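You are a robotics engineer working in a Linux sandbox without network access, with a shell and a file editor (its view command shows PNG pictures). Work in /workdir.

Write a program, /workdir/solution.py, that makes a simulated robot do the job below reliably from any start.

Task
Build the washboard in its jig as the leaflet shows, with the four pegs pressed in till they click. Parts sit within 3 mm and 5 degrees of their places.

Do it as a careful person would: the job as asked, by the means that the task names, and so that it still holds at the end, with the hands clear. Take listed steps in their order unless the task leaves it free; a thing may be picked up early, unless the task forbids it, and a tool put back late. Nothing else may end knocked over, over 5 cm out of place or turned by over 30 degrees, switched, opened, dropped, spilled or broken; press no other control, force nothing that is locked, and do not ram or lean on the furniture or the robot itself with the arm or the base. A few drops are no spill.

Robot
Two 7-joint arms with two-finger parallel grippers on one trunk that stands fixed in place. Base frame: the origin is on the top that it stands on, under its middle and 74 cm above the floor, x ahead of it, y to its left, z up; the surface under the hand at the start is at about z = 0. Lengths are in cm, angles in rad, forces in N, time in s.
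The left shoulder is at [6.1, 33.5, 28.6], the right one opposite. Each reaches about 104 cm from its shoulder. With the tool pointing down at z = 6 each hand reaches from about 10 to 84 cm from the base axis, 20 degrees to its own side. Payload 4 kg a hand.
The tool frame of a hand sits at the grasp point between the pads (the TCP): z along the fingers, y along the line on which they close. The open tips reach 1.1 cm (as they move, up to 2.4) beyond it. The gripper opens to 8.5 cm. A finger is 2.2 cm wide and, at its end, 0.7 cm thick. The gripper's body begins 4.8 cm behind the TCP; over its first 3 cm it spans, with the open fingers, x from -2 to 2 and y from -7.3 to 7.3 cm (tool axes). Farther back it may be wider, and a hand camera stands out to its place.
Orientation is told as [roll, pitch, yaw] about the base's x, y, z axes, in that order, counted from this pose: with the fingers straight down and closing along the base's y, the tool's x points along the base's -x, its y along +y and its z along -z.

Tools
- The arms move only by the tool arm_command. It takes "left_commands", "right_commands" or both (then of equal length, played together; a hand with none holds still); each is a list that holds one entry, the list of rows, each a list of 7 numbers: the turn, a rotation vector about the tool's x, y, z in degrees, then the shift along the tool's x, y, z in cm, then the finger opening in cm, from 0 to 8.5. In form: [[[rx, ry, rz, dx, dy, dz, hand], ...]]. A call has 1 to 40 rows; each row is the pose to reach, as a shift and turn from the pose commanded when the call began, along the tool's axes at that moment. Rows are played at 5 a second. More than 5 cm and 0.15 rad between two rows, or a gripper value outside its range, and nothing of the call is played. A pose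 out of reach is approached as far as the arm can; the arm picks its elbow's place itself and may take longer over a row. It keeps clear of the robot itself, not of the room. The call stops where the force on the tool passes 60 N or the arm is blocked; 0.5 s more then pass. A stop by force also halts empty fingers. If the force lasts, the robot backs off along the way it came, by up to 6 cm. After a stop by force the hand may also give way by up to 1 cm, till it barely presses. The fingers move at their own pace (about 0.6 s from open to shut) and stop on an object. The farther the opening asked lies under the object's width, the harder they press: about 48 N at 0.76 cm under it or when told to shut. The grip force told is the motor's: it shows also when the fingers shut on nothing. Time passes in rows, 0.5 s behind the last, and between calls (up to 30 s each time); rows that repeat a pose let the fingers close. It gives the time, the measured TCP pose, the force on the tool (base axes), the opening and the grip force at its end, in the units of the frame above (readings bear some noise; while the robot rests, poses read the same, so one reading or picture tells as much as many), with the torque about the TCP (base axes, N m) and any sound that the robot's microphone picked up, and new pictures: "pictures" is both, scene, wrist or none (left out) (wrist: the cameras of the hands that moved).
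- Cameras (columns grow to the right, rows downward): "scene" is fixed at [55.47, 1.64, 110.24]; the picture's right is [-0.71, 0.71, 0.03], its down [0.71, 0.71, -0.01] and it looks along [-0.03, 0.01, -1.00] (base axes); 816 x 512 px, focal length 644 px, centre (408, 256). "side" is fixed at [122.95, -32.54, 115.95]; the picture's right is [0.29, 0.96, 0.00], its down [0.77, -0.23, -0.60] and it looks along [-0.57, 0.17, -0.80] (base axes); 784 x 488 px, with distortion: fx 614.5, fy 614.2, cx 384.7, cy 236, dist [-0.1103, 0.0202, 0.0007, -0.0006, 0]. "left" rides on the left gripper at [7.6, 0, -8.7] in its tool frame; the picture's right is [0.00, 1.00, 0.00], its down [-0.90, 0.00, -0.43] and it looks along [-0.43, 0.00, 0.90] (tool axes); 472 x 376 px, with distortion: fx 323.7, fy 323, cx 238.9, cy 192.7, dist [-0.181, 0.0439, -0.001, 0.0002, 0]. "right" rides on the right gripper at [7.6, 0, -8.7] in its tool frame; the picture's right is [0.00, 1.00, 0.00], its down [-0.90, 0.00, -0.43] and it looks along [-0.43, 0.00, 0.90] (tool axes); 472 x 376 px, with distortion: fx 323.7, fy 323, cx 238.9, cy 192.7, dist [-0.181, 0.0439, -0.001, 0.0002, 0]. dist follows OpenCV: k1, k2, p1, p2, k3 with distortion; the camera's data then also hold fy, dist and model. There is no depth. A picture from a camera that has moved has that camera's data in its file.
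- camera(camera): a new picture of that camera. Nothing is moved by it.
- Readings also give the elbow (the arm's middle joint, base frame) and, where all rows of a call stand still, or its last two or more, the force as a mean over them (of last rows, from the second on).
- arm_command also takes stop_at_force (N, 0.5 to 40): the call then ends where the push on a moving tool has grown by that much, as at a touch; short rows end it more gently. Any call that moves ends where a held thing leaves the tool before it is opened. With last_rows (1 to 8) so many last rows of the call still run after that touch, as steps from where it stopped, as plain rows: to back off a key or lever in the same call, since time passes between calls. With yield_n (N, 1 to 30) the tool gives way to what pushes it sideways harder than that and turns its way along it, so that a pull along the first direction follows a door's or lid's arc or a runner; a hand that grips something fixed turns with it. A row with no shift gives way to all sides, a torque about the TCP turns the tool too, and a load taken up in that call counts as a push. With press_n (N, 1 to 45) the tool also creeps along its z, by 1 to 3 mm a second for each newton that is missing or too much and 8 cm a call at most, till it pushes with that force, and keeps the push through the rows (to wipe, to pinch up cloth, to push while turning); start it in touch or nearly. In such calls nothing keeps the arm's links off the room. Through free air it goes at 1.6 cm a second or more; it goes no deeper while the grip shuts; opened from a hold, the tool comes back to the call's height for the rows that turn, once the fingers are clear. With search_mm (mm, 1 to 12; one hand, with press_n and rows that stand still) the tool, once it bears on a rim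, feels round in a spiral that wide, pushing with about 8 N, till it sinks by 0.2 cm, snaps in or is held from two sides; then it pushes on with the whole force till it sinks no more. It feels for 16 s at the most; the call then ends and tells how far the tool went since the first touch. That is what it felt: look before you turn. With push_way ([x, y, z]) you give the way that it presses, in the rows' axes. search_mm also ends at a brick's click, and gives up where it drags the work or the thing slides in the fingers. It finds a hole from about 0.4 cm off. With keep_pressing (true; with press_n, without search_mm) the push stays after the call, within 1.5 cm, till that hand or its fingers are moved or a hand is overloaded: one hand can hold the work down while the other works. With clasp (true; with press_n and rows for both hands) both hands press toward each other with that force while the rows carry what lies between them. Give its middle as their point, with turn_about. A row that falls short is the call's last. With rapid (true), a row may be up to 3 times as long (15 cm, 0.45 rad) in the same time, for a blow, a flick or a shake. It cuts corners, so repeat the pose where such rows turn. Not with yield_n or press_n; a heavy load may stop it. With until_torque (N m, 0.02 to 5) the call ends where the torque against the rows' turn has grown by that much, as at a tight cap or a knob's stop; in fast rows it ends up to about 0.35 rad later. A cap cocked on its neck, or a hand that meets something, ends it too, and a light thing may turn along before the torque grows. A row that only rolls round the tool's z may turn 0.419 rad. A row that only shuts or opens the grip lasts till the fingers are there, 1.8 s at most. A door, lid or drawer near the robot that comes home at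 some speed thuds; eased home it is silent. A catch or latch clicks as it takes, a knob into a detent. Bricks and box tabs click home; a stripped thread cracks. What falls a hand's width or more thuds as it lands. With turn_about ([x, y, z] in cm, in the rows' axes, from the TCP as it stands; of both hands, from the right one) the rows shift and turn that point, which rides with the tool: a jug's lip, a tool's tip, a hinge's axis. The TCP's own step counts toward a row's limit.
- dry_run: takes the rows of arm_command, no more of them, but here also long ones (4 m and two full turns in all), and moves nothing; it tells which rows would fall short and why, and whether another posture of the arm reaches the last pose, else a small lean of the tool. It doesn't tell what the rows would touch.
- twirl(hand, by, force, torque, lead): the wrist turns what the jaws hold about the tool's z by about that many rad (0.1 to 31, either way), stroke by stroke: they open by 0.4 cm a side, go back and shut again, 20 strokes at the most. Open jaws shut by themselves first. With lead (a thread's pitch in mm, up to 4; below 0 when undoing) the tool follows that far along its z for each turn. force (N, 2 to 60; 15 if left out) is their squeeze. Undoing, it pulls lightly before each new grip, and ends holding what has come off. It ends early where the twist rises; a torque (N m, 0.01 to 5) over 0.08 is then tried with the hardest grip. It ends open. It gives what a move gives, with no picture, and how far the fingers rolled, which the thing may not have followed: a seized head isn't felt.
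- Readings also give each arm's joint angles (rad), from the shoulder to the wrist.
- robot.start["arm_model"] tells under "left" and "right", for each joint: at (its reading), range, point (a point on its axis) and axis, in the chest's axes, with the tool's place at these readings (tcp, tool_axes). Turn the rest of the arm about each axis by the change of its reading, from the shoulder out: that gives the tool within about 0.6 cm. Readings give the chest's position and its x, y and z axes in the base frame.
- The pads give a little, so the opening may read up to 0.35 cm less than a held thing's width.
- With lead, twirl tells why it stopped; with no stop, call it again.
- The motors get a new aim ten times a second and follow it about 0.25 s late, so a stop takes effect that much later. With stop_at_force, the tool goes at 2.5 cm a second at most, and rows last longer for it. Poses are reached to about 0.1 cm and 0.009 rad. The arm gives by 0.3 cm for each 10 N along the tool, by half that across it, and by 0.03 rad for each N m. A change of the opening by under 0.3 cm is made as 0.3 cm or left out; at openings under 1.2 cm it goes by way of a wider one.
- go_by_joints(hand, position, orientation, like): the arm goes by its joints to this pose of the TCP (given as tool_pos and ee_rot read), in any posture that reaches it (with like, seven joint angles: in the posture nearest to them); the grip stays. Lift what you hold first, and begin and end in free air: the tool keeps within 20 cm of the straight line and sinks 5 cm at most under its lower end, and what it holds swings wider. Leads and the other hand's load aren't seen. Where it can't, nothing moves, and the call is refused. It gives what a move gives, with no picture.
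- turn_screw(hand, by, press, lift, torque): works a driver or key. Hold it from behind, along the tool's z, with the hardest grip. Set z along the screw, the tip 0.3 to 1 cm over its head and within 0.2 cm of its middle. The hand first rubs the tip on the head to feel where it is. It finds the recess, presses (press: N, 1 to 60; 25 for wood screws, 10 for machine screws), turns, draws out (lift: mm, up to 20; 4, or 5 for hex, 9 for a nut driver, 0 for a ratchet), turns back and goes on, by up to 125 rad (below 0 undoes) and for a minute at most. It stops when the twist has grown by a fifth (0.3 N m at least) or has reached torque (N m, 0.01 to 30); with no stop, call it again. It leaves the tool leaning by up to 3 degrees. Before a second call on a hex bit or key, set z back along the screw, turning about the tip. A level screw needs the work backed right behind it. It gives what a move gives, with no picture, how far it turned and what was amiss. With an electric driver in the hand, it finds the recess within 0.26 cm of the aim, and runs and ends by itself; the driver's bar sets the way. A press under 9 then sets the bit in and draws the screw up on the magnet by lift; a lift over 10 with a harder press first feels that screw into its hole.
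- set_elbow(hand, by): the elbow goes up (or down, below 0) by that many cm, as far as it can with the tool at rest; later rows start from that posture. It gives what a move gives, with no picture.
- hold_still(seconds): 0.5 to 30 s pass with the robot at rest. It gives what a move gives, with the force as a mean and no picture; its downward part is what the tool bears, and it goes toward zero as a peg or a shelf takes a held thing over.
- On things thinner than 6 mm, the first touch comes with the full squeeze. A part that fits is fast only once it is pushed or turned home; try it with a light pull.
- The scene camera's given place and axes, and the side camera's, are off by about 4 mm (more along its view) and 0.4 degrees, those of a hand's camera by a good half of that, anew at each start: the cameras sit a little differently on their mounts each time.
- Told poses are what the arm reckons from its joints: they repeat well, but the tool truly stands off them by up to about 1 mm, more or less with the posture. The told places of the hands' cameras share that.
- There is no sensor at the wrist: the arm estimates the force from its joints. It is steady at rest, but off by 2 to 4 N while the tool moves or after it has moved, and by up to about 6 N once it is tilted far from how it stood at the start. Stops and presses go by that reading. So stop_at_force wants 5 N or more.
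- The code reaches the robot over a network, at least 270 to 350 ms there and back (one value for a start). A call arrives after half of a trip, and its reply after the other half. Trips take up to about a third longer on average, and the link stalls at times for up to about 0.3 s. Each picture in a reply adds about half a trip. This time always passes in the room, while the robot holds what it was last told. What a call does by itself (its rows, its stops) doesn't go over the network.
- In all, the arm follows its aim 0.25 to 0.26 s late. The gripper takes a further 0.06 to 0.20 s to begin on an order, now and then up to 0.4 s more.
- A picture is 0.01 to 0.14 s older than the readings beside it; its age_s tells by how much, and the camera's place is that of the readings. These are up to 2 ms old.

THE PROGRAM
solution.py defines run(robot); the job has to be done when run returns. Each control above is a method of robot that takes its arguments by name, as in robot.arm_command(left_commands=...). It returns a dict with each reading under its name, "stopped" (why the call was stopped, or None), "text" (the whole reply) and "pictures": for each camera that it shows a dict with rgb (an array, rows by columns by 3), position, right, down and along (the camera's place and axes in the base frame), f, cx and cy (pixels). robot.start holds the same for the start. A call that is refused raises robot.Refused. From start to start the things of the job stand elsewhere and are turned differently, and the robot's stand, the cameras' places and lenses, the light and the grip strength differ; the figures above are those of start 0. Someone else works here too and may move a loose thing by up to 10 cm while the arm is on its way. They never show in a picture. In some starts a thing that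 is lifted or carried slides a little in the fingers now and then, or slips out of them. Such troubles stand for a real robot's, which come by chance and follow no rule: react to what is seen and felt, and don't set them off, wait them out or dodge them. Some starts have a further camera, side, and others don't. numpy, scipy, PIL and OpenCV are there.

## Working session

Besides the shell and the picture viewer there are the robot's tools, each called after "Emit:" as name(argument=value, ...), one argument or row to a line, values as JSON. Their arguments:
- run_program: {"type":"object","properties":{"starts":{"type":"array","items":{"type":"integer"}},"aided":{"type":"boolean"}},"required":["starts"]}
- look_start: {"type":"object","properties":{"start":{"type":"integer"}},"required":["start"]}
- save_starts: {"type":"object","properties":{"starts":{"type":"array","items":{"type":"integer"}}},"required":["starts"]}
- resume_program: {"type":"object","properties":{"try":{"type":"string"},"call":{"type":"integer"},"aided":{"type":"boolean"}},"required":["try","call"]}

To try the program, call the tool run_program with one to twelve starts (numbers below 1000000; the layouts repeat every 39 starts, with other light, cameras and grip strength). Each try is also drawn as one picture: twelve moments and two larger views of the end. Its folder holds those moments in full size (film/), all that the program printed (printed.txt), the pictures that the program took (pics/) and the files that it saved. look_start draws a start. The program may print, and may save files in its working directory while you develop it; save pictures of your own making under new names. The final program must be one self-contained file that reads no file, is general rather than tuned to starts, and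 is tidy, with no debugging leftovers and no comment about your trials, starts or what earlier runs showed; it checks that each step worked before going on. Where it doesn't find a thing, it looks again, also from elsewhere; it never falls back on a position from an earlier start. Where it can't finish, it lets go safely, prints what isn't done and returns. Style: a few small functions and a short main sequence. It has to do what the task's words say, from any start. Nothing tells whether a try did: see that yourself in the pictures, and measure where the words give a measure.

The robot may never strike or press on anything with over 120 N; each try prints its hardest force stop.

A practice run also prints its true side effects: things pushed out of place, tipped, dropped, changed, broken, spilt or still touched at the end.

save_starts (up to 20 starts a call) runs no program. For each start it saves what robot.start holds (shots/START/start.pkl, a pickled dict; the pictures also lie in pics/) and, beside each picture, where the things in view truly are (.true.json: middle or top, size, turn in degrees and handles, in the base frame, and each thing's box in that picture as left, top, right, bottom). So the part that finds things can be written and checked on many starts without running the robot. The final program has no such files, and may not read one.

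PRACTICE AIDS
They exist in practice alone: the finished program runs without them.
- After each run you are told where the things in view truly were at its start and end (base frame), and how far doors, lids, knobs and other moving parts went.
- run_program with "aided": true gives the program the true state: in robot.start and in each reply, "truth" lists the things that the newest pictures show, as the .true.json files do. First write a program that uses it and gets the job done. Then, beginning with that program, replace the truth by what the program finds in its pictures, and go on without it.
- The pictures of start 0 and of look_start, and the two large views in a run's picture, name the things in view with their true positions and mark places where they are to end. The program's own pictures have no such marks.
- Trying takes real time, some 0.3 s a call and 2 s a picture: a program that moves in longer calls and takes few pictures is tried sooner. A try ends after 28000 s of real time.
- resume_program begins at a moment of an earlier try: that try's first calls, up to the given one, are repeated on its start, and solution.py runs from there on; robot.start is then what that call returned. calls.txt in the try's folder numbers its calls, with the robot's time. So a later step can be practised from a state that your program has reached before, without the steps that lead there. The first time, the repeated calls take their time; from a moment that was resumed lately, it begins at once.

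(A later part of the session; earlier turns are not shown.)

```bash
cd /workdir; cat src/10_geometry.py src/20_shapes.py src/30_camera.py
```

```text
"""Builds the washboard in its jig: leg, four rails, two boards, second leg, four pegs.

Lengths are in cm and angles in rad. A pose is a 4 x 4 matrix in the base frame, unless it is
said to be in another. Parts are found in the pictures of the hand cameras, and measured by laying
the edges of their known shapes on those in the picture: before the grasp, in the hand, and in place.
"""
from collections import namedtuple
from itertools import product

import cv2
import numpy as np
from numpy.linalg import inv, norm
from scipy.spatial.transform import Rotation

# ---------------------------------------------------------------- sizes of the kit

JIG_TOP = 1.0                        # the floor of the jig; its x runs from HEAD to FEET
MORTISES = (-15.2, -8.0, -3.0, 10.5)  # along a leg, from its middle
RAIL_BODY, RAIL_END = 6.5, 8.4       # from a rail's middle to its shoulders and to its ends
BOARD_HALF_HEIGHT = 6.45
PEG_HEAD, PEG_SHANK, PEG_HALF = 0.95, 0.28, 1.2   # two radii, and the length of head and of shank
TRAY_TOP = 0.8                       # the parts are laid out on trays
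HOLDERS = (-9.6, -3.2, 3.2, 9.6)     # along the rail tray, from its middle
RIB = 0.87                           # from one rib of the panel to the next
BOARDS = ("head board", "ribbed panel")
UP = np.array([0.0, 0.0, 1.0])


class Stuck(Exception):
    """A step did not work out; astray is a thing that has to be looked for anew."""

    def __init__(self, why, astray=None):
        super().__init__(why)
        self.astray = astray


# ---------------------------------------------------------------- poses


def frame(position=(0, 0, 0), axes=np.eye(3)):
    pose = np.eye(4)
    pose[:3, :3], pose[:3, 3] = axes, position
    return pose


def shift(x=0.0, y=0.0, z=0.0):
    return frame((x, y, z))


def turn(x=0.0, y=0.0, z=0.0):
    return frame(axes=Rotation.from_rotvec([x, y, z]).as_matrix())


def twist(six):
    return shift(*six[:3]) @ turn(*six[3:])


def untwist(pose):
    return np.r_[pose[:3, 3], Rotation.from_matrix(pose[:3, :3]).as_rotvec()]


def level(x, y, z, yaw):
    return shift(x, y, z) @ turn(z=yaw)


def heading(pose):
    return np.arctan2(pose[1, 0], pose[0, 0])


def apply(pose, points):
    return np.asarray(points) @ pose[:3, :3].T + pose[:3, 3]


def distance(a, b):
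    return norm(a[:3, 3] - b[:3, 3])


def angle_between(a, b):
    return norm(untwist(inv(a) @ b)[3:])


def wrap(angle):
    return (angle + np.pi) % (2 * np.pi) - np.pi


def swing(start, end):
    """The rotation vector of the least turn that takes one direction to another."""
    axis = np.cross(start, end)
    if norm(axis) < 1e-9:
        return np.array([np.pi * (start @ end < 0), 0, 0])
    return axis / norm(axis) * np.arctan2(norm(axis), start @ end)


def line(start, end, step, turn_step=0.12):
    """Evenly spaced poses after start, up to end."""
    change = untwist(inv(start) @ end)
    count = int(max(1, np.ceil(norm(change[:3]) / step), np.ceil(norm(change[3:]) / turn_step)))
    return [start @ twist(change * k / count) for k in range(1, count + 1)]


def box(middle, half):
    return frame(middle), np.array(half, float)


def placed(pose, boxes):
    return [(pose @ place, half) for place, half in boxes]


def box_points(boxes, spacing=1.5):
    """Points that fill the boxes."""
    grids = [apply(place, list(product(*(np.linspace(-size, size, int(2 * size / spacing) + 2) for size in half))))
             for place, half in boxes]
    return np.concatenate([np.zeros((0, 3)), *grids])


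def beyond(points, place, half):
    """How far each point is from a box; below 0 inside it."""
    x, y, z = np.moveaxis(np.abs((points - place[:3, 3]) @ place[:3, :3]) - half, -1, 0)
    outside = np.sqrt(np.maximum(x, 0) ** 2 + np.maximum(y, 0) ** 2 + np.maximum(z, 0) ** 2)
    return outside + np.minimum(np.maximum(np.maximum(x, y), z), 0)


def gaps(centres, radii, boxes, enough=2.0):
    """For each row of balls: how near it comes to the boxes, up to a gap that is enough."""
    nearest, middles = np.full(len(centres), enough), centres.mean(1)
    sizes = (norm(centres - middles[:, None], axis=2) + radii).max(1)
    for one in boxes:
        near = beyond(middles, *one) < sizes + nearest
        if near.any():
            nearest[near] = np.minimum(nearest[near], (beyond(centres[near], *one) - radii).min(1))
    return nearest


def hidden(eye, points, boxes):
    """Which points have a box between them and the eye."""
    blocked = np.zeros(len(points), bool)
    for place, half in boxes:
        start = (eye - place[:3, 3]) @ place[:3, :3]
        rays = (points - eye) @ place[:3, :3] + 1e-12
        near, far = (0.01 - half - start) / rays, (half - 0.01 - start) / rays
        enter, leave = np.minimum(near, far).max(1), np.maximum(near, far).min(1)
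        blocked |= (enter < leave) & (enter < 1) & (leave > 0)
    return blocked


# ---------------------------------------------------------------- shapes


class Shape:
    """Boxes that stand for a thing, and points on its edges, each with the edge's direction and darker side."""

    def __init__(self, *boxes):
        self.boxes = list(boxes)
        self.edges = np.zeros((0, 3, 3))

    def add(self, points, along, darker=(0, 0, 0)):
        self.edges = np.r_[self.edges, np.stack(np.broadcast_arrays(points, along, darker), axis=1)]

    def line(self, start, end, count, darker=(0, 0, 0)):
        along = np.subtract(end, start)
        self.add(np.linspace(start, end, count + 2)[1:-1], along / norm(along), darker)

    def rectangle(self, middle, half_x, half_y, counts, dark_inside=0):
        x, y, z = middle
        for side in (-1, 1):
            dark = -side * dark_inside
            self.line((x - half_x, y + side * half_y, z), (x + half_x, y + side * half_y, z), counts[0], (0, dark, 0))
            self.line((x + side * half_x, y - half_y, z), (x + side * half_x, y + half_y, z), counts[1], (dark, 0, 0))

    def circle(self, z, radius, count, dark_inside=0):
        angles = np.linspace(0, 2 * np.pi, count, endpoint=False)
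        outward = np.c_[np.cos(angles), np.sin(angles), np.zeros(count)]
        self.add(radius * outward + z * UP, np.cross(UP, outward), -dark_inside * outward)

    def seen_from(self, eye):
        return self.edges


class Plate(Shape):
    """A plate on the table, known by its outline."""

    def __init__(self, half_x, half_y, top, dark, *boxes):
        super().__init__(box((0, 0, top / 2), (half_x, half_y, top / 2)), *boxes)
        self.dark = dark
        self.rectangle((0, 0, top), half_x, half_y, (int(2.5 * half_x) + 5, int(2.5 * half_y) + 5), dark_inside=1)

    def seen_from(self, eye):
        edges = self.edges.copy()
        edges[np.sum((eye - edges[:, 0]) * edges[:, 2], axis=1) < 0, 0, 2] = 0
        edges[:, 2] *= self.dark
        return edges


class Board(Shape):
    """Upright, with its faces toward y; known by its outline and, if it has ribs, by their ends."""

    def __init__(self, half_width, bevel, ribs=0):
        super().__init__(box((0, 0, 0), (half_width - 0.1, 0.1, BOARD_HALF_HEIGHT - 0.1)))
        self.core, self.bevel, self.ribs = np.array([half_width, 0.3, BOARD_HALF_HEIGHT]) - bevel, bevel, ribs
        rate = np.pi * ribs / half_width
        for x, side in product(np.linspace(-half_width, half_width, 4 * ribs + 1)[1:-1], (-1, 1)):
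            along = np.array([1, -side * 0.09 * rate * np.sin(rate * x), 0])
            self.add([(x, side * (0.21 + 0.09 * np.cos(rate * x)), BOARD_HALF_HEIGHT)], along / norm(along))

    def seen_from(self, eye):
        shape = Shape()
        for axis, signs in product(range(3), product((-1, 1), repeat=2)):
            out, along = np.insert(signs, axis, 0), np.eye(3)[axis]
            middle = out * self.core
            faces = np.sum(out * (eye - middle) > 0)
            normal = np.cross(along, eye - middle) if faces == 1 else out
            middle = middle + self.bevel * normal / norm(normal) * np.sign(normal @ out)
            if (faces == 1 or (faces == 2 and axis == 1)) and (axis > 0 or (out[2] > 0 and not self.ribs)):
                shape.line(middle - along * self.core, middle + along * self.core, 6 if axis == 1 else 16)
        return np.r_[self.edges, shape.edges]


class Peg(Shape):
    """Head up, with its neck at the origin; known by its outline."""

    radii, heights = (0.1, PEG_SHANK, PEG_SHANK, 0.94, 0.92, 0.82, 0.5), (-1.22, -1.1, -0.01, 0, 0.8, 1.02, 1.1)

    def __init__(self):
        heads = [(turn(z=yaw) @ shift(z=PEG_HALF / 2), np.array([0.88, 0.37, PEG_HALF / 2]))
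                 for yaw in np.arange(4) * np.pi / 4]
        super().__init__(*heads, box((0, 0, -PEG_HALF / 2), (PEG_SHANK, PEG_SHANK, PEG_HALF / 2)))
        for k in (0, 1, 3, 4, 5, 6):
            self.circle(self.heights[k], self.radii[k], int(8 + 32 * self.radii[k]))

    def seen_from(self, eye):
        sides = Shape()
        for k, side in product((1, 3), (-1, 1)):
            angle = np.arctan2(eye[1], eye[0]) + side * np.arccos(min(1, self.radii[k] / norm(eye[:2])))
            sides.line(*(apply(turn(z=angle), (self.radii[j], 0, self.heights[j])) for j in (k, k + 1)), 7)
        edges = np.r_[self.edges, sides.edges]
        points = edges[:, 0]
        edges[:, 2] = np.where(points[:, 2:] < 0, -0.5, 0.4) * PEG_HALF * UP - points
        rays = points + np.linspace(-2, 2, 61)[:, None, None] * (eye - points) / norm(eye - points, axis=1, keepdims=True)
        radius = np.min([np.interp(rays[..., 2] + dz, self.heights, self.radii, 0, 0) for dz in (-0.015, 0.015)], axis=0)
        return edges[~(norm(rays[..., :2], axis=-1) < radius - 0.015).any(0)]


def jig_shape():
    stops = [box((x, y, 1.5), (1.5, 0.4, 0.5)) for x in (-11.6, 13.5) for y in (-2.15, 2.15)]
    ends = [box((x, 0, 1.5), (0.4, 1.5, 0.5)) for x in (-17.55, 17.55)]
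    return Plate(19, 4, JIG_TOP, True, *stops, *ends)


def leg_shape():
    cuts = np.reshape([-17, *np.add.outer(MORTISES, (-0.675, 0.675)).ravel(), 17], (-1, 2))
    shape = Shape(*(box((0, y, 0), (17, 0.41, 1)) for y in (-1.19, 1.19)),
                  *(box(((a + b) / 2, 0, 0), ((b - a) / 2, 1, 1)) for a, b in cuts))
    shape.rectangle((0, 0, 1), 17, 1.6, (44, 5))
    for x in MORTISES:
        shape.rectangle((x, 0, 1), 0.675, 0.775, (5, 5), dark_inside=1)
    return shape


def rail_shape():
    """Upright, with its grooves facing along x."""
    side, lip, tenon_x, tenon_y = 1.185, 0.38, 0.6, 0.7
    cheeks = [box((0, k * (side + lip) / 2, 0), (side, (side - lip) / 2, RAIL_BODY)) for k in (-1, 1)]
    shape = Shape(box((0, 0, 0), (tenon_x, tenon_y, RAIL_END - 0.05)), *cheeks)
    for i, j in product((-1, 1), repeat=2):
        shape.line((i * side, j * side, -RAIL_BODY), (i * side, j * side, RAIL_BODY), 14)
        shape.line((i * side, j * lip, -RAIL_BODY), (i * side, j * lip, RAIL_BODY), 14, darker=(0, -j, 0))
        shape.line((-side, i * side, j * RAIL_BODY), (side, i * side, j * RAIL_BODY), 6)
        for k in (-1, 1):
            shape.line((i * side, j * lip, k * RAIL_BODY), (i * side, j * side, k * RAIL_BODY), 3)
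            shape.line((i * tenon_x, j * tenon_y, k * RAIL_BODY), (i * tenon_x, j * tenon_y, k * RAIL_END), 3)
    for k in (-1, 1):
        shape.circle(k * RAIL_END, 0.295, 16, dark_inside=1)
    return shape


def hole_shape():
    """The hole in the end of a tenon."""
    shape = Shape()
    shape.circle(0, 0.295, 24, dark_inside=1)
    return shape


def rail_tray_shape():
    holders = [box((x, y, top / 2), (half, half, top / 2))
               for x, half, top in ((-3.2, 1.6, 2.9), (3.6, 1.2, 2.2)) for y in HOLDERS]
    return Plate(6.5, 12, TRAY_TOP, False, *holders)


def panel_tray_shape():
    return Plate(7.5, 8.5, TRAY_TOP, False, *(box((x, 0, 1.6), (1.15, half, 1.6)) for x, half in ((-4.1, 4.9), (4.1, 2.35))))


def leaflet_shape():
    """A sheet that leans toward y over its base plate."""
    sheet = shift(0, -2.9, 13.3) @ turn(x=-0.47), np.array([21.5, 0.8, 15.0])
    return Plate(21, 9.65, 0.3, False, sheet, box((0, 3, 9), (14, 5.5, 9)))


def pad_shape():
    """The pads of the open fingers, in the tool's frame."""
    shape = Shape()
    for k in (-1, 1):
        shape.line((1.125, k * 4.39, -2.5), (1.125, k * 4.39, 0.6), 12, darker=(0, -k, 0))
        shape.line((1.125, k * 4.9, -2.5), (1.125, k * 4.9, -0.2), 10, darker=(0, k, 0))
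        shape.line((1.125, k * 4.4, -2.74), (1.125, k * 4.9, -2.74), 4)
        shape.line((-1.125, k * 4.275, -2.5), (-1.125, k * 4.275, 0.6), 12, darker=(0, k, 0))
        shape.line((-0.7, k * 4.275, 1.06), (0.6, k * 4.275, 1.06), 6, darker=(0, 0, -1))
    return shape


PADS = pad_shape()
SHAPES = {"jig": jig_shape(), "leg": leg_shape(), "rail": rail_shape(), "peg": Peg(), "hole": hole_shape(),
          "head board": Board(2.95, 0.14), "ribbed panel": Board(6.1, 0.02, ribs=14),
          "rail tray": rail_tray_shape(), "panel tray": panel_tray_shape(),
          "leg tray": Plate(18.5, 6, TRAY_TOP, False), "leaflet": leaflet_shape()}
FLAT = (0.5, 0.5, 0.01, 0.0003, 0.0003, 0.06)   # how far a thing may be from where it was seen, along and about its axes
ANYHOW = (0.5, 0.5, 0.5, 0.1, 0.1, 0.1)
SPREADS = {"leg": (0.5, 0.5, 0.2, 0.1, 0.01, 0.06), "rail": (0.5, 0.5, 0.01, 0.01, 0.01, 0.2),
           **dict.fromkeys(BOARDS, (0.5, 0.5, 0.01, 0.03, 0.0003, 0.1))}


class Thing:
    """Something on the table, where it was last seen."""

    def __init__(self, kind, pose, fallen=False):
        self.kind, self.pose = kind, pose
        self.shape = SHAPES[kind]
        self.fallen = fallen    # whether it may lie anyhow, not as the kit is laid out
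        self.source = pose      # where it was last picked up
        self.built = False      # whether it is in its place in the washboard
        self.pressed = False    # of a peg: whether it is home

    @property
    def spread(self):
        return np.array(FLAT if self.built else ANYHOW if self.fallen else SPREADS.get(self.kind, FLAT))

    def boxes(self):
        return placed(self.pose, self.shape.boxes)


# ---------------------------------------------------------------- pictures


class View:
    """A picture, the camera that took it, and the boxes of the fingers in it."""

    def __init__(self, picture, mount=np.eye(4), tool=None, fingers=()):
        self.rgb = cv2.GaussianBlur(picture["rgb"].astype(np.float32), (0, 0), 0.6)
        axes = np.array([picture["right"], picture["down"], picture["along"]]).T
        self.told = frame(picture["position"], Rotation.from_matrix(axes).as_matrix())
        self.pose = self.told @ mount
        self.focal = np.array([picture["f"], picture.get("fy", picture["f"])])
        self.centre = np.array([picture["cx"], picture["cy"]])
        self.distortion = np.array(picture.get("dist", np.zeros(5)), float)
        self.tool, self.fingers = tool, list(fingers)

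    @property
    def eye(self):
        return self.pose[:3, 3]

    def lens(self, points):
        """The pixels of points that are given in the camera's frame."""
        depth = np.maximum(points[..., 2], norm(points[..., :2], axis=-1) / 3 + 0.01)
        x, y = points[..., 0] / depth, points[..., 1] / depth
        k1, k2, p1, p2, k3 = self.distortion
        r = np.minimum(x * x + y * y, 2)
        gain = 1 + r * (k1 + r * (k2 + r * k3))
        bent = [x * gain + 2 * p1 * x * y + p2 * (r + 2 * x * x), y * gain + p1 * (r + 2 * y * y) + 2 * p2 * x * y]
        return np.stack(bent, axis=-1) * self.focal + self.centre

    def pixels(self, points):
        return self.lens(apply(inv(self.pose), points))

    def rays(self, pixels):
        lens = np.array([[self.focal[0], 0, self.centre[0]], [0, self.focal[1], self.centre[1]], [0, 0, 1]])
        flat = cv2.undistortPoints(np.reshape(pixels, (-1, 1, 2)).astype(float), lens, self.distortion)[:, 0]
        return np.c_[flat, np.ones(len(flat))] @ self.pose[:3, :3].T

    def on_plane(self, pixels, z):
        rays = self.rays(pixels)
        return self.eye + rays * (z - self.eye[2]) / rays[:, 2:]

    def shows(self, points, boxes=()):
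        """Which points lie in the picture and behind neither a finger nor one of the boxes."""
        pixels = self.pixels(points)
        inside = ((pixels > 3) & (pixels < np.array(self.rgb.shape[1::-1]) - 4)).all(1)
        inside[inside] = ~hidden(self.eye, points[inside], [*self.fingers, *boxes])
        return inside

    def tinted(self, tint, boxes):
        """A weighted sum of the log colours, less its wider mean; NaN on the picture's rim, the fingers and the boxes."""
        clear = np.pad(np.ones(np.subtract(self.rgb.shape[:2], 2), np.float32), 1)
        for one in [*self.fingers, *boxes]:
            cv2.fillConvexPoly(clear, cv2.convexHull(self.pixels(box_points([one], 4)).astype(np.int32)), 0)
        tinted = np.log(self.rgb + 8) @ np.float32(tint)
        mean = cv2.blur(tinted * clear, (151, 151)) / (cv2.blur(clear, (151, 151)) + 1e-6)
        return np.where(clear > 0, tinted - mean, np.nan)


def sample(image, pixels):
    """The image at pixels, which come as an array of rows by columns by 2."""
    pixels = pixels.astype(np.float32)
    return cv2.remap(image, pixels[..., 0], pixels[..., 1], cv2.INTER_CUBIC, borderMode=cv2.BORDER_REPLICATE)


def nearest_edges(view, edges, pose, reach):
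    """For edges at a pose in the camera's frame: the nearby edges of the picture, their normals and weights."""
    pixels = view.lens(apply(pose, edges[:, 0]))
    along, darker = (view.lens(apply(pose, edges[:, 0] + 0.01 * edges[:, k])) - pixels for k in (1, 2))
    along /= norm(along, axis=1, keepdims=True) + 1e-12
    normals = along[:, ::-1] * [1, -1]
    offsets = np.arange(-reach - 1.5, reach + 1.6, 0.5)
    across = pixels[:, None] + offsets[:, None] * normals[:, None]
    colours = np.mean([sample(view.rgb, across + k * along[:, None]) for k in (-1.5, 0, 1.5)], axis=0)
    change = colours[:, 2:] - colours[:, :-2]
    grey = change.mean(2)
    strength = np.sqrt(grey ** 2 + 3 * change.var(2))
    strength[np.sum(darker * normals, axis=1)[:, None] * grey > 0] = 0
    before, here, after, offsets = strength[:, :-2], strength[:, 1:-1], strength[:, 2:], offsets[2:-2]
    score = np.sqrt(here) * ((here > before) & (here >= after)) * np.exp(-0.5 * (offsets / reach) ** 2)
    best = np.arange(len(edges)), score.argmax(1)
    found = score[best] > 0
    bend = np.minimum(before[best] - 2 * here[best] + after[best], -1e-6)
    offset = offsets[best[1]] + found * 0.25 * (before[best] - after[best]) / bend
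    return pixels + offset[:, None] * normals, normals, found * np.clip((here[best] - 1.5) / 8, 0, 1)


def align(sightings, poses_for, spread, start=None, reaches=(8, 4, 2, 2)):
    """Find the numbers that lay edges on those of the pictures.

    sightings are pairs of a view and edges; poses_for(numbers) gives the pose of each in its
    camera's frame; spread is how far from 0 each number is likely to be. Returns the numbers and,
    for each, the share of the edge points that tell of it and lie on an edge of the picture.
    """
    spread = np.array(spread, float)
    numbers = np.zeros(len(spread)) if start is None else np.array(start, float)
    for reach in reaches:
        found = [nearest_edges(view, edges, pose, reach) for (view, edges), pose in zip(sightings, poses_for(numbers))]
        pixels, normals, weights = (np.concatenate(part) for part in zip(*found))

        def misses(guess):
            drawn = [view.lens(apply(pose, edges[:, 0])) for (view, edges), pose in zip(sightings, poses_for(guess))]
            return np.sum((np.concatenate(drawn) - pixels) * normals, axis=1)

        miss = misses(numbers)
        slopes = np.array([misses(numbers + 1e-3 * nudge) - miss for nudge in np.diag(spread)]).T / 1e-3
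        step = np.zeros(len(spread))
        for scale in np.geomspace(reach / 2, max(0.35, reach / 8), 8):
            weighted = slopes.T * 4 * weights / (1 + ((miss + slopes @ step) / scale) ** 2) ** 2
            step = -np.linalg.solve(weighted @ slopes + np.eye(len(step)), weighted @ miss + numbers / spread)
        numbers = numbers + step * spread
    agrees = (np.abs(miss + slopes @ step) < 0.8) * np.minimum(1, 3 * weights)
    return numbers, agrees @ slopes ** 2 / (np.sum(slopes ** 2, axis=0) + 1e-9)


def sighting(view, thing, pose, boxes):
    """The view and those edges of the thing that it shows, if the thing is at this pose."""
    edges = thing.shape.seen_from(apply(inv(pose), view.eye))
    own = [] if thing.kind == "peg" else placed(pose, thing.shape.boxes)
    return view, edges[view.shows(apply(pose, edges[:, 0]), [*boxes, *own])]


def fit(views, thing, spread, boxes=(), pivot=None, start=np.zeros(6), reaches=(8, 4, 2, 2), play=0.0):
    """The thing's pose near its last one, and how well the pictures bear it out, from 0 to 1.

    spread is how far it may have shifted along and turned about the axes of pivot, or its own;
    play is how far each camera may be from its place.
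    """
    pivot = thing.pose if pivot is None else pivot
    rest, cameras = inv(pivot) @ thing.pose, [inv(view.pose) @ pivot for view in views]
    plays = np.full(2 * len(views) if play else 0, play)
    numbers = np.r_[start, 0 * plays]
    for stage in (reaches[:1], reaches[1:]):
        sightings = [sighting(view, thing, pivot @ twist(numbers[:6]) @ rest, boxes) for view in views]
        used = [k for k, (_, edges) in enumerate(sightings) if len(edges) >= 12]
        if not used:
            return thing.pose, 0.0

        def poses_for(guess):
            moved = twist(guess[:6]) @ rest
            return [shift(*guess[6 + 2 * k:8 + 2 * k]) @ cameras[k] @ moved for k in used]

        numbers, support = align([sightings[k] for k in used], poses_for, np.r_[spread, plays], numbers, stage)
    return pivot @ twist(numbers[:6]) @ rest, support[:3][np.array(spread[:3]) >= 0.5 * max(spread[:3])].min()


def best_of(fits):
    return max(fits, key=lambda result: result[1])


def refit(views, thing, spread, boxes, pivot=None, starts=()):
    """Like fit, but it looks farther off only if the pictures do not clearly show the thing near its last pose."""
    fits = [fit(views, thing, np.divide(spread, 3), boxes, pivot, reaches=(2.5, 2, 2))]
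    if fits[0][1] < 0.65:
        fits += [fit(views, thing, spread, boxes, pivot, np.array(start, float)) for start in (np.zeros(6), *starts)]
    pose, support = best_of(fits)
    return (pose, support) if support > fits[0][1] + 0.1 else fits[0]


def calibrate(arm, views, things):
    """Find how the hand's camera sits, from its own finger pads and from things that several views show."""
    def poses(numbers):
        return [thing.pose @ twist(six) for thing, six in zip(things, numbers[6:].reshape(-1, 6))]

    def in_cameras(numbers):
        mount, moved = twist(numbers[:6]), poses(numbers)
        return [inv(arm.camera @ mount), *(inv(view.told @ mount) @ moved[k] for view, k in pairs)]

    pads = View(arm.robot.start["pictures"][arm.hand]), PADS.edges
    boxes = [one for thing in things for one in thing.boxes()]
    spread = np.concatenate([[0.25] * 3, [0.005] * 3, *(thing.spread for thing in things)])
    numbers = np.r_[untwist(arm.mount), np.zeros(6 * len(things))]
    pairs = list(product(views, range(len(things))))
    for reaches in ((5, 3), (2, 2)) if things else ((16, 12, 8, 4, 2, 2),):
        seen = {(view, k): sighting(view, things[k], poses(numbers)[k], boxes) for view, k in pairs}
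        pairs = [pair for pair in pairs if len(seen[pair][1]) >= 12]
        numbers, _ = align([pads, *(seen[pair] for pair in pairs)], in_cameras, spread, numbers, reaches)
        arm.mount = twist(numbers[:6])
        for view in views:
            view.pose = view.told @ arm.mount
```

```bash
cd /workdir; cat src/40_arm.py src/50_find.py
```

```text
# ---------------------------------------------------------------- arms

DOWN = frame(axes=np.diag([-1.0, 1.0, -1.0]))   # the tool at roll, pitch and yaw 0
OPEN = 8.5
CARRY = 8.0                                     # loads go this high over the table, in case they slide in the fingers


def tip_reach(opening):
    """How far the finger tips reach beyond the TCP."""
    return np.interp(opening, [0, 2.5, 4.5, 6.5, 8.5], [2.4, 2.33, 2.12, 1.72, 1.1])


def finger_boxes(opening):
    """What the fingers hide from the hand's camera, in the tool's frame."""
    tip, half = tip_reach(opening), opening / 2
    return [box((0, side * y, z), size) for side in (-1, 1) for y, z, size in (
        (half + 0.35, tip - 1.9, (1.15, 0.45, 2.0)), (half + 1.0, tip - 2.3, (0.95, 0.45, 1.8)),
        (half + 1.9, tip - 5.6, (1.9, 1.9, 2.1)))]


def hand_balls(opening):
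    """Balls (x, y, z, radius) that stand for the fingers and for the rest of the hand, in the tool's frame."""
    tip, half = tip_reach(opening), opening / 2
    finger = [(x, half + y, tip - z, 0.04) for x in np.linspace(-1.1, 1.1, 5)
              for y, z in ((0, 0), (0.7, 0), (0, 0.7), (1.3, 0.7), (0, 1.5), (1.3, 1.5))]
    finger += [(x, half + 0.65, tip - z, 0.7) for x in (-0.5, 0.5) for z in (2.2, 3.2)]
    finger += [(x, y, z, 1.0) for x in (-0.8, 0.8) for y, z in (
        (half + 1.0, tip - 4.5), (half + 2.2, tip - 4.8), (3.2 + 0.7 * half, tip - 6.5), (5.4 + 0.25 * half, -6.8))]
    body = [(0, 0, -6.9, 2.1), (-4.2, 0, -10, 2.6), (8, 0, -10, 2.5), (6, -2.5, -15, 3), (6, 2.5, -15, 3)]
    body += [(0, 0, -z, 4.3 if z < 20 else 5.5) for z in (11, 15, 19, 23, 27, 31)]
    return np.r_[finger, np.multiply(finger, [1, -1, 1, 1])], np.array(body)


class Arm:
    """One arm: its readings, its reach and its plain moves."""

    def __init__(self, robot, hand):
        self.robot, self.hand, self.reply = robot, hand, robot.start
        self.aim, self.opening = self.pose, OPEN
        self.camera = inv(self.pose) @ View(robot.start["pictures"][hand]).told
        self.mount = np.eye(4)               # the camera's true pose in its told one
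        self.load, self.hold = None, None    # what is in the hand, and its pose in the tool's frame
        self.width = 0.0                     # of the load, between the fingers
        model = robot.start["arm_model"][hand]
        shoulder, elbow, wrist = np.array(model["point"])[[1, 3, 5]]
        self.shoulder = shoulder + robot.start["chest position"]
        self.lengths = norm(elbow - shoulder), norm(wrist - elbow), norm(model["tcp"] - wrist)
        self.signs, turned = [], np.eye(3)
        for axis, angle in zip(model["axis"], model["at"]):
            straight = turned.T @ axis
            self.signs.append(np.sign(straight.sum()))
            turned = turned @ turn(*straight * angle)[:3, :3]

    def reading(self, name):
        return self.reply[f"{self.hand}_{name}"]

    @property
    def pose(self):
        return frame(self.reading("tool_pos"), Rotation.from_euler("xyz", self.reading("ee_rot")).as_matrix()) @ DOWN

    @property
    def gap(self):
        return self.reading("finger_gap")

    def posture(self, poses):
        """For an array of tool poses, with the elbow up: joint angles, elbow, wrist, and room left in the joints."""
        upper, fore, hand = self.lengths
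        wrist = poses[:, :3, 3] - hand * poses[:, :3, 2]
        out = wrist - self.shoulder
        span, bearing = norm(out, axis=1), np.arctan2(out[:, 1], out[:, 0])
        bend = np.arccos(np.clip((span ** 2 - upper ** 2 - fore ** 2) / (2 * upper * fore), -1, 1))
        lean = np.arccos(out[:, 2] / span) - np.arctan2(fore * np.sin(bend), upper + fore * np.cos(bend))
        elbow = self.shoulder + Rotation.from_euler("ZY", np.c_[bearing, lean]).apply(upper * UP)
        rest = Rotation.from_euler("ZY", np.c_[bearing, lean + bend]).inv().as_matrix() @ poses[:, :3, :3]
        roll, flex = np.arctan2(rest[:, 1, 2], rest[:, 0, 2]), np.arccos(np.clip(rest[:, 2, 2], -1, 1))
        spin = np.arctan2(-rest[:, 2, 1], rest[:, 2, 0])
        room = np.min([(upper + fore - 0.9 - span) / 10, (span - 30) / 10, 1.9 - np.abs(roll),
                       flex - 0.35, 1.97 - flex, 2.8 - np.abs(spin)], axis=0)
        return np.c_[bearing, lean, 0 * lean, bend, roll, flex, spin] * self.signs, elbow, wrist, room

    def drawn_in(self, poses):
        """The poses, with those beyond the arm's reach moved level toward the shoulder."""
        upper, fore, hand = self.lengths
        out = poses[:, :3, 3] - hand * poses[:, :3, 2] - self.shoulder
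        radius = norm(out[:, :2], axis=1)
        limit = np.sqrt(np.maximum((upper + fore - 1.0) ** 2 - out[:, 2] ** 2, 1)) - 0.6 * np.maximum(out[:, 2] - 27, 0)
        poses = poses.copy()
        poses[:, :2, 3] -= out[:, :2] * np.maximum(0, 1 - limit / radius)[:, None]
        return poses

    def raised(self, pose, by):
        return self.drawn_in((shift(z=by) @ pose)[None])[0]

    def clearance(self, poses, opening, boxes, carried=np.zeros((0, 3))):
        """For an array of tool poses: how near hand, arm and carried points come to the boxes."""
        _, elbow, wrist, _ = self.posture(poses)
        links = np.stack([elbow + (end - elbow) * k for end in (wrist, self.shoulder) for k in (0.2, 0.4, 0.6, 0.8)], 1)
        free = gaps(links, 5, boxes)
        for balls in filter(len, (*hand_balls(opening), np.pad(carried, ((0, 0), (0, 1))))):
            centres = balls[:, :3] @ poses[:, :3, :3].transpose(0, 2, 1) + poses[:, None, :3, 3]
            free = np.minimum(free, gaps(centres, balls[:, 3], boxes))
        return free

    def play(self, poses, **options):
        """Run through the poses; True if nothing stopped the arm."""
        for first in range(0, len(poses), 24):
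            changes = [untwist(inv(self.aim) @ pose) for pose in poses[first:first + 24]]
            rows = [[*np.degrees(six[3:]).tolist(), *six[:3].tolist(), min(float(self.opening), OPEN)] for six in changes]
            self.reply = self.robot.arm_command(**{f"{self.hand}_commands": [rows]}, **options)
            done = not self.reply["stopped"] and "out of reach" not in self.reply["text"]
            self.aim = poses[first:first + 24][-1] if done and "press_n" not in options else self.pose
            if self.load:
                self.load.pose = self.pose @ self.hold
                if self.gap < min(0.7, self.width / 2):
                    lost, self.load = self.load, None
                    raise Stuck(f"the {lost.kind} slipped out of the hand", lost)
            if not done:
                return False
        return True

    def arrive(self, poses):
        """Run through poses in free air, and learn from where the arm ends how its aim lies."""
        turned = np.cumsum([angle_between(a, b) for a, b in zip([self.aim, *poses], poses)])
        for stretch in np.split(np.array([*poses, poses[-1]]), np.flatnonzero(np.diff(turned // 1.0)) + 1):
            if not self.play(stretch):
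                raise Stuck(f"the {self.hand} arm was stopped on its way: {self.reply['stopped'] or 'out of reach'}")
            if turned[-1] > 0.3 and abs(self.reading("joint angles")[2]) > 0.3:     # turning the hand lowers the elbow
                self.reply = self.robot.set_elbow(hand=self.hand, by=15)
        error = untwist(inv(self.aim) @ self.pose)
        self.aim = self.aim @ twist(error * (1 if norm(error[:3]) > 0.2 else 0.4))

    def go(self, pose, step=2.5):
        self.arrive(line(self.aim, pose, step))

    def rise_to(self, height):
        self.play(line(self.aim, self.raised(self.aim, max(0, height - self.aim[2, 3])), 2.5))

    def load_boxes(self):
        return placed(self.hold, self.load.shape.boxes) if self.load else []

    def way_to(self, pose, boxes):
        return route(self, self.aim, pose, boxes, max(self.gap, self.opening), self.load_boxes())

    def travel(self, pose, boxes):
        poses = self.way_to(pose, boxes)
        if poses is None:
            raise Stuck(f"the {self.hand} arm has no free way")
        self.arrive(poses)

    def feel(self, pose, force, step=0.12):
        """Move gently to the pose; True if it met no such force."""
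        return self.play(line(self.aim, pose, step), stop_at_force=force)

    def settle(self, pose, tips):
        """Hover at the pose, with the tips (points in the tool's frame) as exactly over their places as may be.

        The arm leaves out very small steps, so each correction is made by way of a larger one.
        """
        places, aim = apply(pose, tips), pose
        about = frame(places.mean(0))
        levers = np.cross(UP, places - places.mean(0))
        for tolerance in np.linspace(0.02, 0.05, 7):
            if not self.play([*line(self.aim, about @ level(0, 0, 0.5, 0.03) @ inv(about) @ aim, 2), aim, aim]):
                raise Stuck(f"the {self.hand} arm was stopped over its place")
            miss = (places - apply(self.pose, tips)) * [1, 1, 0]
            if norm(miss, axis=1).max() < tolerance:
                return
            yaw = np.sum(levers * miss) / (np.sum(levers ** 2) + 20)
            aim = about @ level(*0.7 * miss.mean(0), 0.7 * yaw) @ inv(about) @ aim

    def set_opening(self, opening):
        self.opening = opening
        self.play([self.aim] * 3)

    def go_by_joints(self, pose):
        angles = Rotation.from_matrix((pose @ DOWN)[:3, :3]).as_euler("xyz")
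        self.reply = self.robot.go_by_joints(hand=self.hand, position=pose[:3, 3].tolist(), orientation=angles.tolist(),
                                             like=self.posture(pose[None])[0][0].tolist())
        self.aim = self.pose
        self.go(pose)

    def look(self, at_load=False):
        picture = self.robot.camera(camera=self.hand)["pictures"][self.hand]
        tool = View(picture).told @ inv(self.camera)
        in_front = [*finger_boxes(self.gap), *([] if at_load else self.load_boxes())]
        return View(picture, self.mount, tool, placed(tool, in_front))

    def looking_at(self, point, axes, away):
        """The tool pose with these axes that has the point in the middle of the picture, so far away."""
        camera = frame(axes=axes[:3, :3]) @ self.camera
        return frame(point - away * camera[:3, 2] - camera[:3, 3], axes[:3, :3])


def lean_and_yaw(pose):
    lean = swing(-UP, pose[:3, 2])
    return lean, heading(turn(*-lean) @ pose @ DOWN)


def arch(start, end, height, winding):
    """Poses that rise to a height, cross over while they turn the given way round, and come down."""
    (lean, yaw), (end_lean, end_yaw) = lean_and_yaw(start), lean_and_yaw(end)
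    spin = wrap(end_yaw - yaw) + 2 * np.pi * winding
    top, end_top = shift(z=height - start[2, 3]) @ start, shift(z=height - end[2, 3]) @ end
    count = int(max(distance(top, end_top) / 2.5, (abs(spin) + norm(end_lean - lean)) / 0.13)) + 1
    across = [frame(top[:3, 3] + k * (end_top - top)[:3, 3]) @ turn(*lean + k * (end_lean - lean))
              @ turn(z=yaw + k * spin) @ DOWN for k in np.linspace(0, 1, count + 1)[1:]]
    return np.array([*line(start, top, 2.5), *across, *line(end_top, end, 2.5)])


def route(arm, start, end, boxes, opening, load=()):
    """A free way from one tool pose to another, as low as may be; None if there is none.

    load is the boxes of what the hand carries, in the tool's frame.
    """
    carried = box_points(load)
    lowest = max(start[2, 3], end[2, 3])
    if len(carried) and norm((end - start)[:2, 3]) > 9:
        lowest = max(lowest, start[2, 3] + CARRY - apply(start, carried)[:, 2].min())
    spin = wrap(lean_and_yaw(end)[1] - lean_and_yaw(start)[1])
    for margin, height, winding in product((1.5, 0.5), np.arange(lowest, max(lowest, 42) + 1, 3), (0, -np.sign(spin))):
        poses = arm.drawn_in(arch(start, end, height, winding))
        poses[-1] = end
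        if arm.posture(poses)[3].min() < min(0, arm.posture(start[None])[3][0]) - 0.1:
            continue
        from_ends = np.minimum(*(norm(poses[:, :3, 3] - pose[:3, 3], axis=1) for pose in (start, end)))
        if np.all(arm.clearance(poses, opening, boxes, carried) > np.minimum(margin, 0.25 * from_ends - 0.3)):
            return [pose for a, b in zip([start, *poses], poses) for pose in line(a, b, 4.5, 0.14)]
    return None


# ---------------------------------------------------------------- finding things

WHOLE_TABLE = (45, -5), (40, 50)                # its middle and half its size
CELL = 1 / 3                                    # of the maps that things are looked for in
DARK, BRIGHT, RED, PALE = (-1, 0, 0), (1, 0, 0), (1, -1, 0), (-1, 1, 0)   # weights of log red, green and blue
GREY, PLUM = (-1, 0, 1), (0.3, -1.3, 1)


def ring(inner, outer, z, counts, x=0.0, y=0.0):
    """Pairs of points, one on an inner and one on an outer rectangle."""
    pairs = []
    for side in (-1, 1):
        pairs += [((x + k, y + side * inner[1], z), (x + k, y + side * outer[1], z))
                  for k in np.linspace(-inner[0], inner[0], counts[0] + 2)[1:-1]]
        pairs += [((x + side * inner[0], y + k, z), (x + side * outer[0], y + k, z))
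                  for k in np.linspace(-inner[1], inner[1], counts[1] + 2)[1:-1]]
    return pairs


def cue(tint, contrast, share, *pairs):
    """In each pair of points the first has more of the tint, by about the contrast, in this share of the views."""
    return tint, contrast, share, np.concatenate(pairs).astype(float)


def tray_look(least, half_x, half_y, counts):
    rim = ring((half_x - 0.6, half_y - 0.6), (half_x + 0.6, half_y + 0.6), 0.6, counts)
    return Look(least, [0], 120, [cue(PALE, 0.1, 0.5, rim)])


# How a thing looks from above: the least merit of a find, the heights and the number of headings to try,
# the cues, and the thing's pose in the level frame that the cues are given in.
Look = namedtuple("Look", "least heights headings cues lie", defaults=[np.eye(4)])
UNDER = np.array([0, 0.9, 2, 3.2])              # how high what a fallen part lies on may be
LABELS = [((x, 3, 1), (x, -3, 1)) for x in (-16.8, -16, -15.2, -14.4, 14.8, 15.6, 16.4, 17.2)]
SHEET = [ring((19.5, 0), (23, 6), z, (count, 1), y=z / 2 - 9.4) for z, count in ((8, 0), (16, 0), (24, 6))]
LEG_CUES = [cue(DARK, 0.9, 0.5, *(ring((0.2, 0.25), (1.15, 1.2), 1, (1, 1), x) for x in MORTISES))]
RAIL_CUES = [cue(DARK, 0.7, 0.6, ring((0, 0), (0.55, 0.55), RAIL_END, (1, 1))),
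             cue(RED, 0.15, 0.9, *(ring((0.3, 0.3), (2.6, 2.6), z, (1, 1)) for z in (-4.4, 0.6, 5.6)))]
HEAD_CUES = [cue(tint, contrast, 0.6, ring((0.5, 0.5), (1.5, 1.5), 0, (3, 3))) for tint, contrast in ((DARK, 0.35), (PLUM, 0.1))]
LAID_OUT = {
    "jig": Look(0.25, [0], 180, [cue(DARK, 0.5, 0.5, ring((18.2, 3.2), (19.8, 4.8), 0.5, (10, 4)), LABELS)]),
    "leaflet": Look(0.15, [0], 90, [cue(GREY, 0.4, 0.8, ring((19.5, 8.2), (22.5, 11.2), 0, (8, 4)), *SHEET)]),
    "leg": Look(0.4, [1.8], 240, LEG_CUES),
    "rail": Look(0.22, [9.4], 1, RAIL_CUES),
    "head board": Look(0.25, [7.3], 72, [cue(RED, 0.4, 0.5, *(ring((2.4, 0), (3.8, 2.5), z, (3, 1)) for z in (-2.3, 1.7, 5.7)))]),
    "ribbed panel": Look(0.18, [7.3], 72, [cue(GREY, 0.3, 0.8, *(ring((5.5, 0), (7, 2.5), z, (4, 1)) for z in (-2.3, 1.7, 5.7)))]),
    "rail tray": tray_look(0.18, 6.5, 12, (6, 10)),
    "leg tray": tray_look(0.15, 18.5, 6, (14, 5)),
    "panel tray": tray_look(0.18, 7.5, 8.5, (7, 8)),
}
FALLEN = {
    "leg": [Look(0.36, 1 + UNDER, 240, LEG_CUES)],
    "rail": [Look(0.22, RAIL_END + UNDER, 1, RAIL_CUES),
             Look(0.36, 1.2 + UNDER, 72, [cue(BRIGHT, 0.2, 0.5, ring((7, 0.8), (7.2, 1.7), 1.2, (8, 0)))], turn(y=np.pi / 2))],
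    "head board": [Look(0.36, 0.3 + UNDER, 72, [cue(RED, 0.4, 0.5, ring((2.3, 5.8), (3.7, 7.2), 0.3, (3, 6)))], turn(x=np.pi / 2))],
    "ribbed panel": [Look(0.36, 0.3 + UNDER, 72, [cue(GREY, 0.4, 0.5, ring((5.3, 5.6), (6.9, 7.3), 0.3, (5, 5)))], turn(x=np.pi / 2))],
    "peg": [Look(0.3, [0.8, 1.7, 2.9], 1, HEAD_CUES, shift(z=-PEG_HALF / 2))],
}
PEG_ON_TOP = FALLEN["peg"][0]._replace(heights=[19])


def tint_map(views, tinted, points, share):
    """The tint that a share of the views has at a grid of points; NaN where none shows them."""
    layers = np.sort([sample(image, view.pixels(points)) for view, image in zip(views, tinted)], axis=0)
    rank = np.maximum(np.isfinite(layers).sum(0, keepdims=True) - 1, 0) * (1 - share)
    return np.mean([np.take_along_axis(layers, k.astype(int), 0)[0] for k in (rank, rank + 0.5)], axis=0)


def scan(views, look, middle, half, masks, count):
    """For each height of a look: the poses in a rectangle of the table that best have it, with scores from 0 to 1."""
    yaws = np.arange(look.headings) * 2 * np.pi / look.headings
    corner, (rows, columns) = np.subtract(middle[:2], half), (int(2 * size / CELL) for size in half)
    tints = [[view.tinted(tint, masks) / contrast for view in views] for tint, contrast, _, _ in look.cues]
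    for height in look.heights:
        scores = np.zeros((len(yaws), rows, columns), np.float32)
        for tinted, (_, _, share, pairs) in zip(tints, look.cues):
            margin = int(norm(pairs[..., :2], axis=-1).max() / CELL) + 2
            ground = corner + CELL * (np.dstack(np.indices((rows + 2 * margin, columns + 2 * margin))) - margin)
            for z in np.unique(pairs[..., 2]):
                plane = tint_map(views, tinted, np.dstack([ground, np.full(ground.shape[:2], height + z)]), share)
                for yaw, score in zip(yaws, scores):
                    for ends in np.rint(apply(turn(z=yaw), pairs[pairs[:, 0, 2] == z])[..., :2] / CELL).astype(int) + margin:
                        more, less = (plane[i:i + rows, j:j + columns] for i, j in ends)
                        score += np.fmin(np.fmax(more - less, 0), 1) / (len(pairs) * len(look.cues))
        best = scores.max(0)
        peaks = np.argwhere(best == cv2.dilate(best, np.ones((9, 9))))
        for i, j in peaks[np.argsort(-best[tuple(peaks.T)])[:count]]:
            yield level(*corner + CELL * np.array([i, j]), height, yaws[scores[:, i, j].argmax()]) @ look.lie, best[i, j]


SWAYS = [shift(y=y + 6.5 * lean) @ turn(lean, 0, yaw) for y, lean, yaw in product((-1.2, 0, 1.2), (-0.04, 0.04), (-0.15, 0, 0.15))]
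RIBS = [shift(count * RIB) for count in (-2, -1, 1, 2)]
TILTS = [turn(*0.2 * axis) for axis in (*np.eye(3), *-np.eye(3))]
CHANGES = {   # by kind, and whether it has fallen: the changes of a pose that a fit does not find by itself
    ("leaflet", False): [shift(y=y) for y in (-1.5, 1.5)],
    ("leg", False): [shift(z=-0.8), *(shift(z=-0.3) @ turn(roll) for roll in (-0.25, 0.25))],
    ("rail", False): [turn(z=k * np.pi / 6) for k in range(1, 6)],
    ("head board", False): SWAYS,
    ("ribbed panel", False): SWAYS + RIBS,
    ("leg", True): [*TILTS, turn(y=-0.1), turn(y=0.1), shift(z=-0.8), shift(z=0.8)],
    ("rail", True): [*TILTS, shift(z=-1.5), shift(z=1.5), *(turn(z=k * np.pi / 6) for k in range(1, 6))],
    ("head board", True): [*TILTS, shift(y=-0.8), shift(y=0.8)],
    ("ribbed panel", True): [*TILTS, shift(y=-0.8), shift(y=0.8), turn(y=np.pi / 2), *RIBS],
}


def best_fit(views, thing, boxes):
    """The best fit near the thing's last pose, or near those that its likely changes lead to."""
    changes = [np.eye(4), *CHANGES.get((thing.kind, thing.fallen), [])]
    best = thing.pose, 0.0
    for _ in range(3):
        start = best[0]
        best = best_of([best, *(fit(views, Thing(thing.kind, start @ change), thing.spread, boxes) for change in changes)])
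        if best[1] < 0.15 or (distance(best[0], start) < 0.3 and angle_between(best[0], start) < 0.1):
            break
    return best


def apart(a, b):
    return norm((a.pose - b.pose)[:3, 3] * [1, 1, 0.5]) > 1.6


def confirm(views, guesses, known, count):
    """So many of the guesses, the surest first, as far as the edges in the pictures bear them out.

    A guess is a thing, its score in units of the least merit, and how likely its place is. Pegs are
    too small for this: they are taken on their score.
    """
    finds = []
    for thing, score, odds in sorted(guesses, key=lambda guess: -guess[1] * guess[2])[:8 + 4 * count]:
        if score < 1 or (len(finds) >= count and score * odds < finds[count - 1][0]):
            continue
        thing.pose, support = (thing.pose, 1) if thing.kind == "peg" else best_fit(views, thing, known)
        merit = score * odds * support
        if score * support > 1 and all(apart(thing, other) or merit > rival for rival, other in finds):
            finds = sorted([(merit, thing), *(find for find in finds if apart(thing, find[1]))], key=lambda find: -find[0])
    return [thing for _, thing in finds[:count]]


def head_of(pose):
    return apply(pose, PEG_HALF / 2 * UP)


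def peg_pose(head, slant, yaw):
    return frame(head) @ turn(z=yaw) @ turn(y=slant) @ shift(z=-PEG_HALF / 2)


def at_rest(pose, boxes):
    """A peg's pose set plumb or level if it nearly is, and with its head on what is under it.

    Of a plumb peg the pictures show only the head: if that is high, the peg stands on its shank.
    """
    head, slant = head_of(pose), np.arccos(np.clip(pose[2, 2], -1, 1))
    column = head * [1, 1, 0] + np.arange(0, head[2], 0.02)[:, None] * UP
    ground = column[gaps(column[:, None], 0, boxes) < 0, 2].max(initial=0)
    if min(slant, np.pi - slant) < 0.3:
        slant = np.pi * (max(ground, head[2] - PEG_HALF / 2) < 1.9)
    elif abs(slant - np.pi / 2) < 0.08:
        slant = np.pi / 2
    radii, heights = np.array([Peg.radii[3:], Peg.heights[3:]])
    resting = ground + np.max(radii * np.sin(slant) - (heights - PEG_HALF / 2) * np.cos(slant))
    head[2] = resting if abs(resting - head[2]) < 0.7 else head[2]
    return peg_pose(head, slant, np.arctan2(pose[1, 2], pose[0, 2]))


def peg_at(views, near, boxes):
    """The pose of a peg whose head is near this point, and how well the pictures bear it out."""
    slants = [(0, 0), (np.pi, 0), *((np.pi / 2, k * np.pi / 6) for k in range(12)), *((2.2, k * np.pi / 4) for k in range(8))]

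    def fit_from(pose, spread, pivot=None):
        return fit(views, Thing("peg", pose), spread, boxes, pivot, reaches=(8, 5, 3, 2, 2), play=0.05)

    def fits_at(head):
        return [fit_from(peg_pose(head, *way), (0.4, 0.4, 0.4, 0.2, 0.2, 0.001)) for way in slants]

    look = Look(0, np.maximum(near[2] + np.array([-1, 0, 1]), 0.6), 1, HEAD_CUES)
    best = best_of([one for spot, _ in scan(views, look, near, (2.5, 2.5), [], 1) for one in fits_at(spot[:3, 3])])
    pose, support = best_of([best, *fits_at(head_of(best[0]))])
    pose = at_rest(pose, boxes)
    return fit_from(pose, (0.4, 0.4, 0.001, 0.001, 0.001, 0.03), frame(head_of(pose)))[0], support
```

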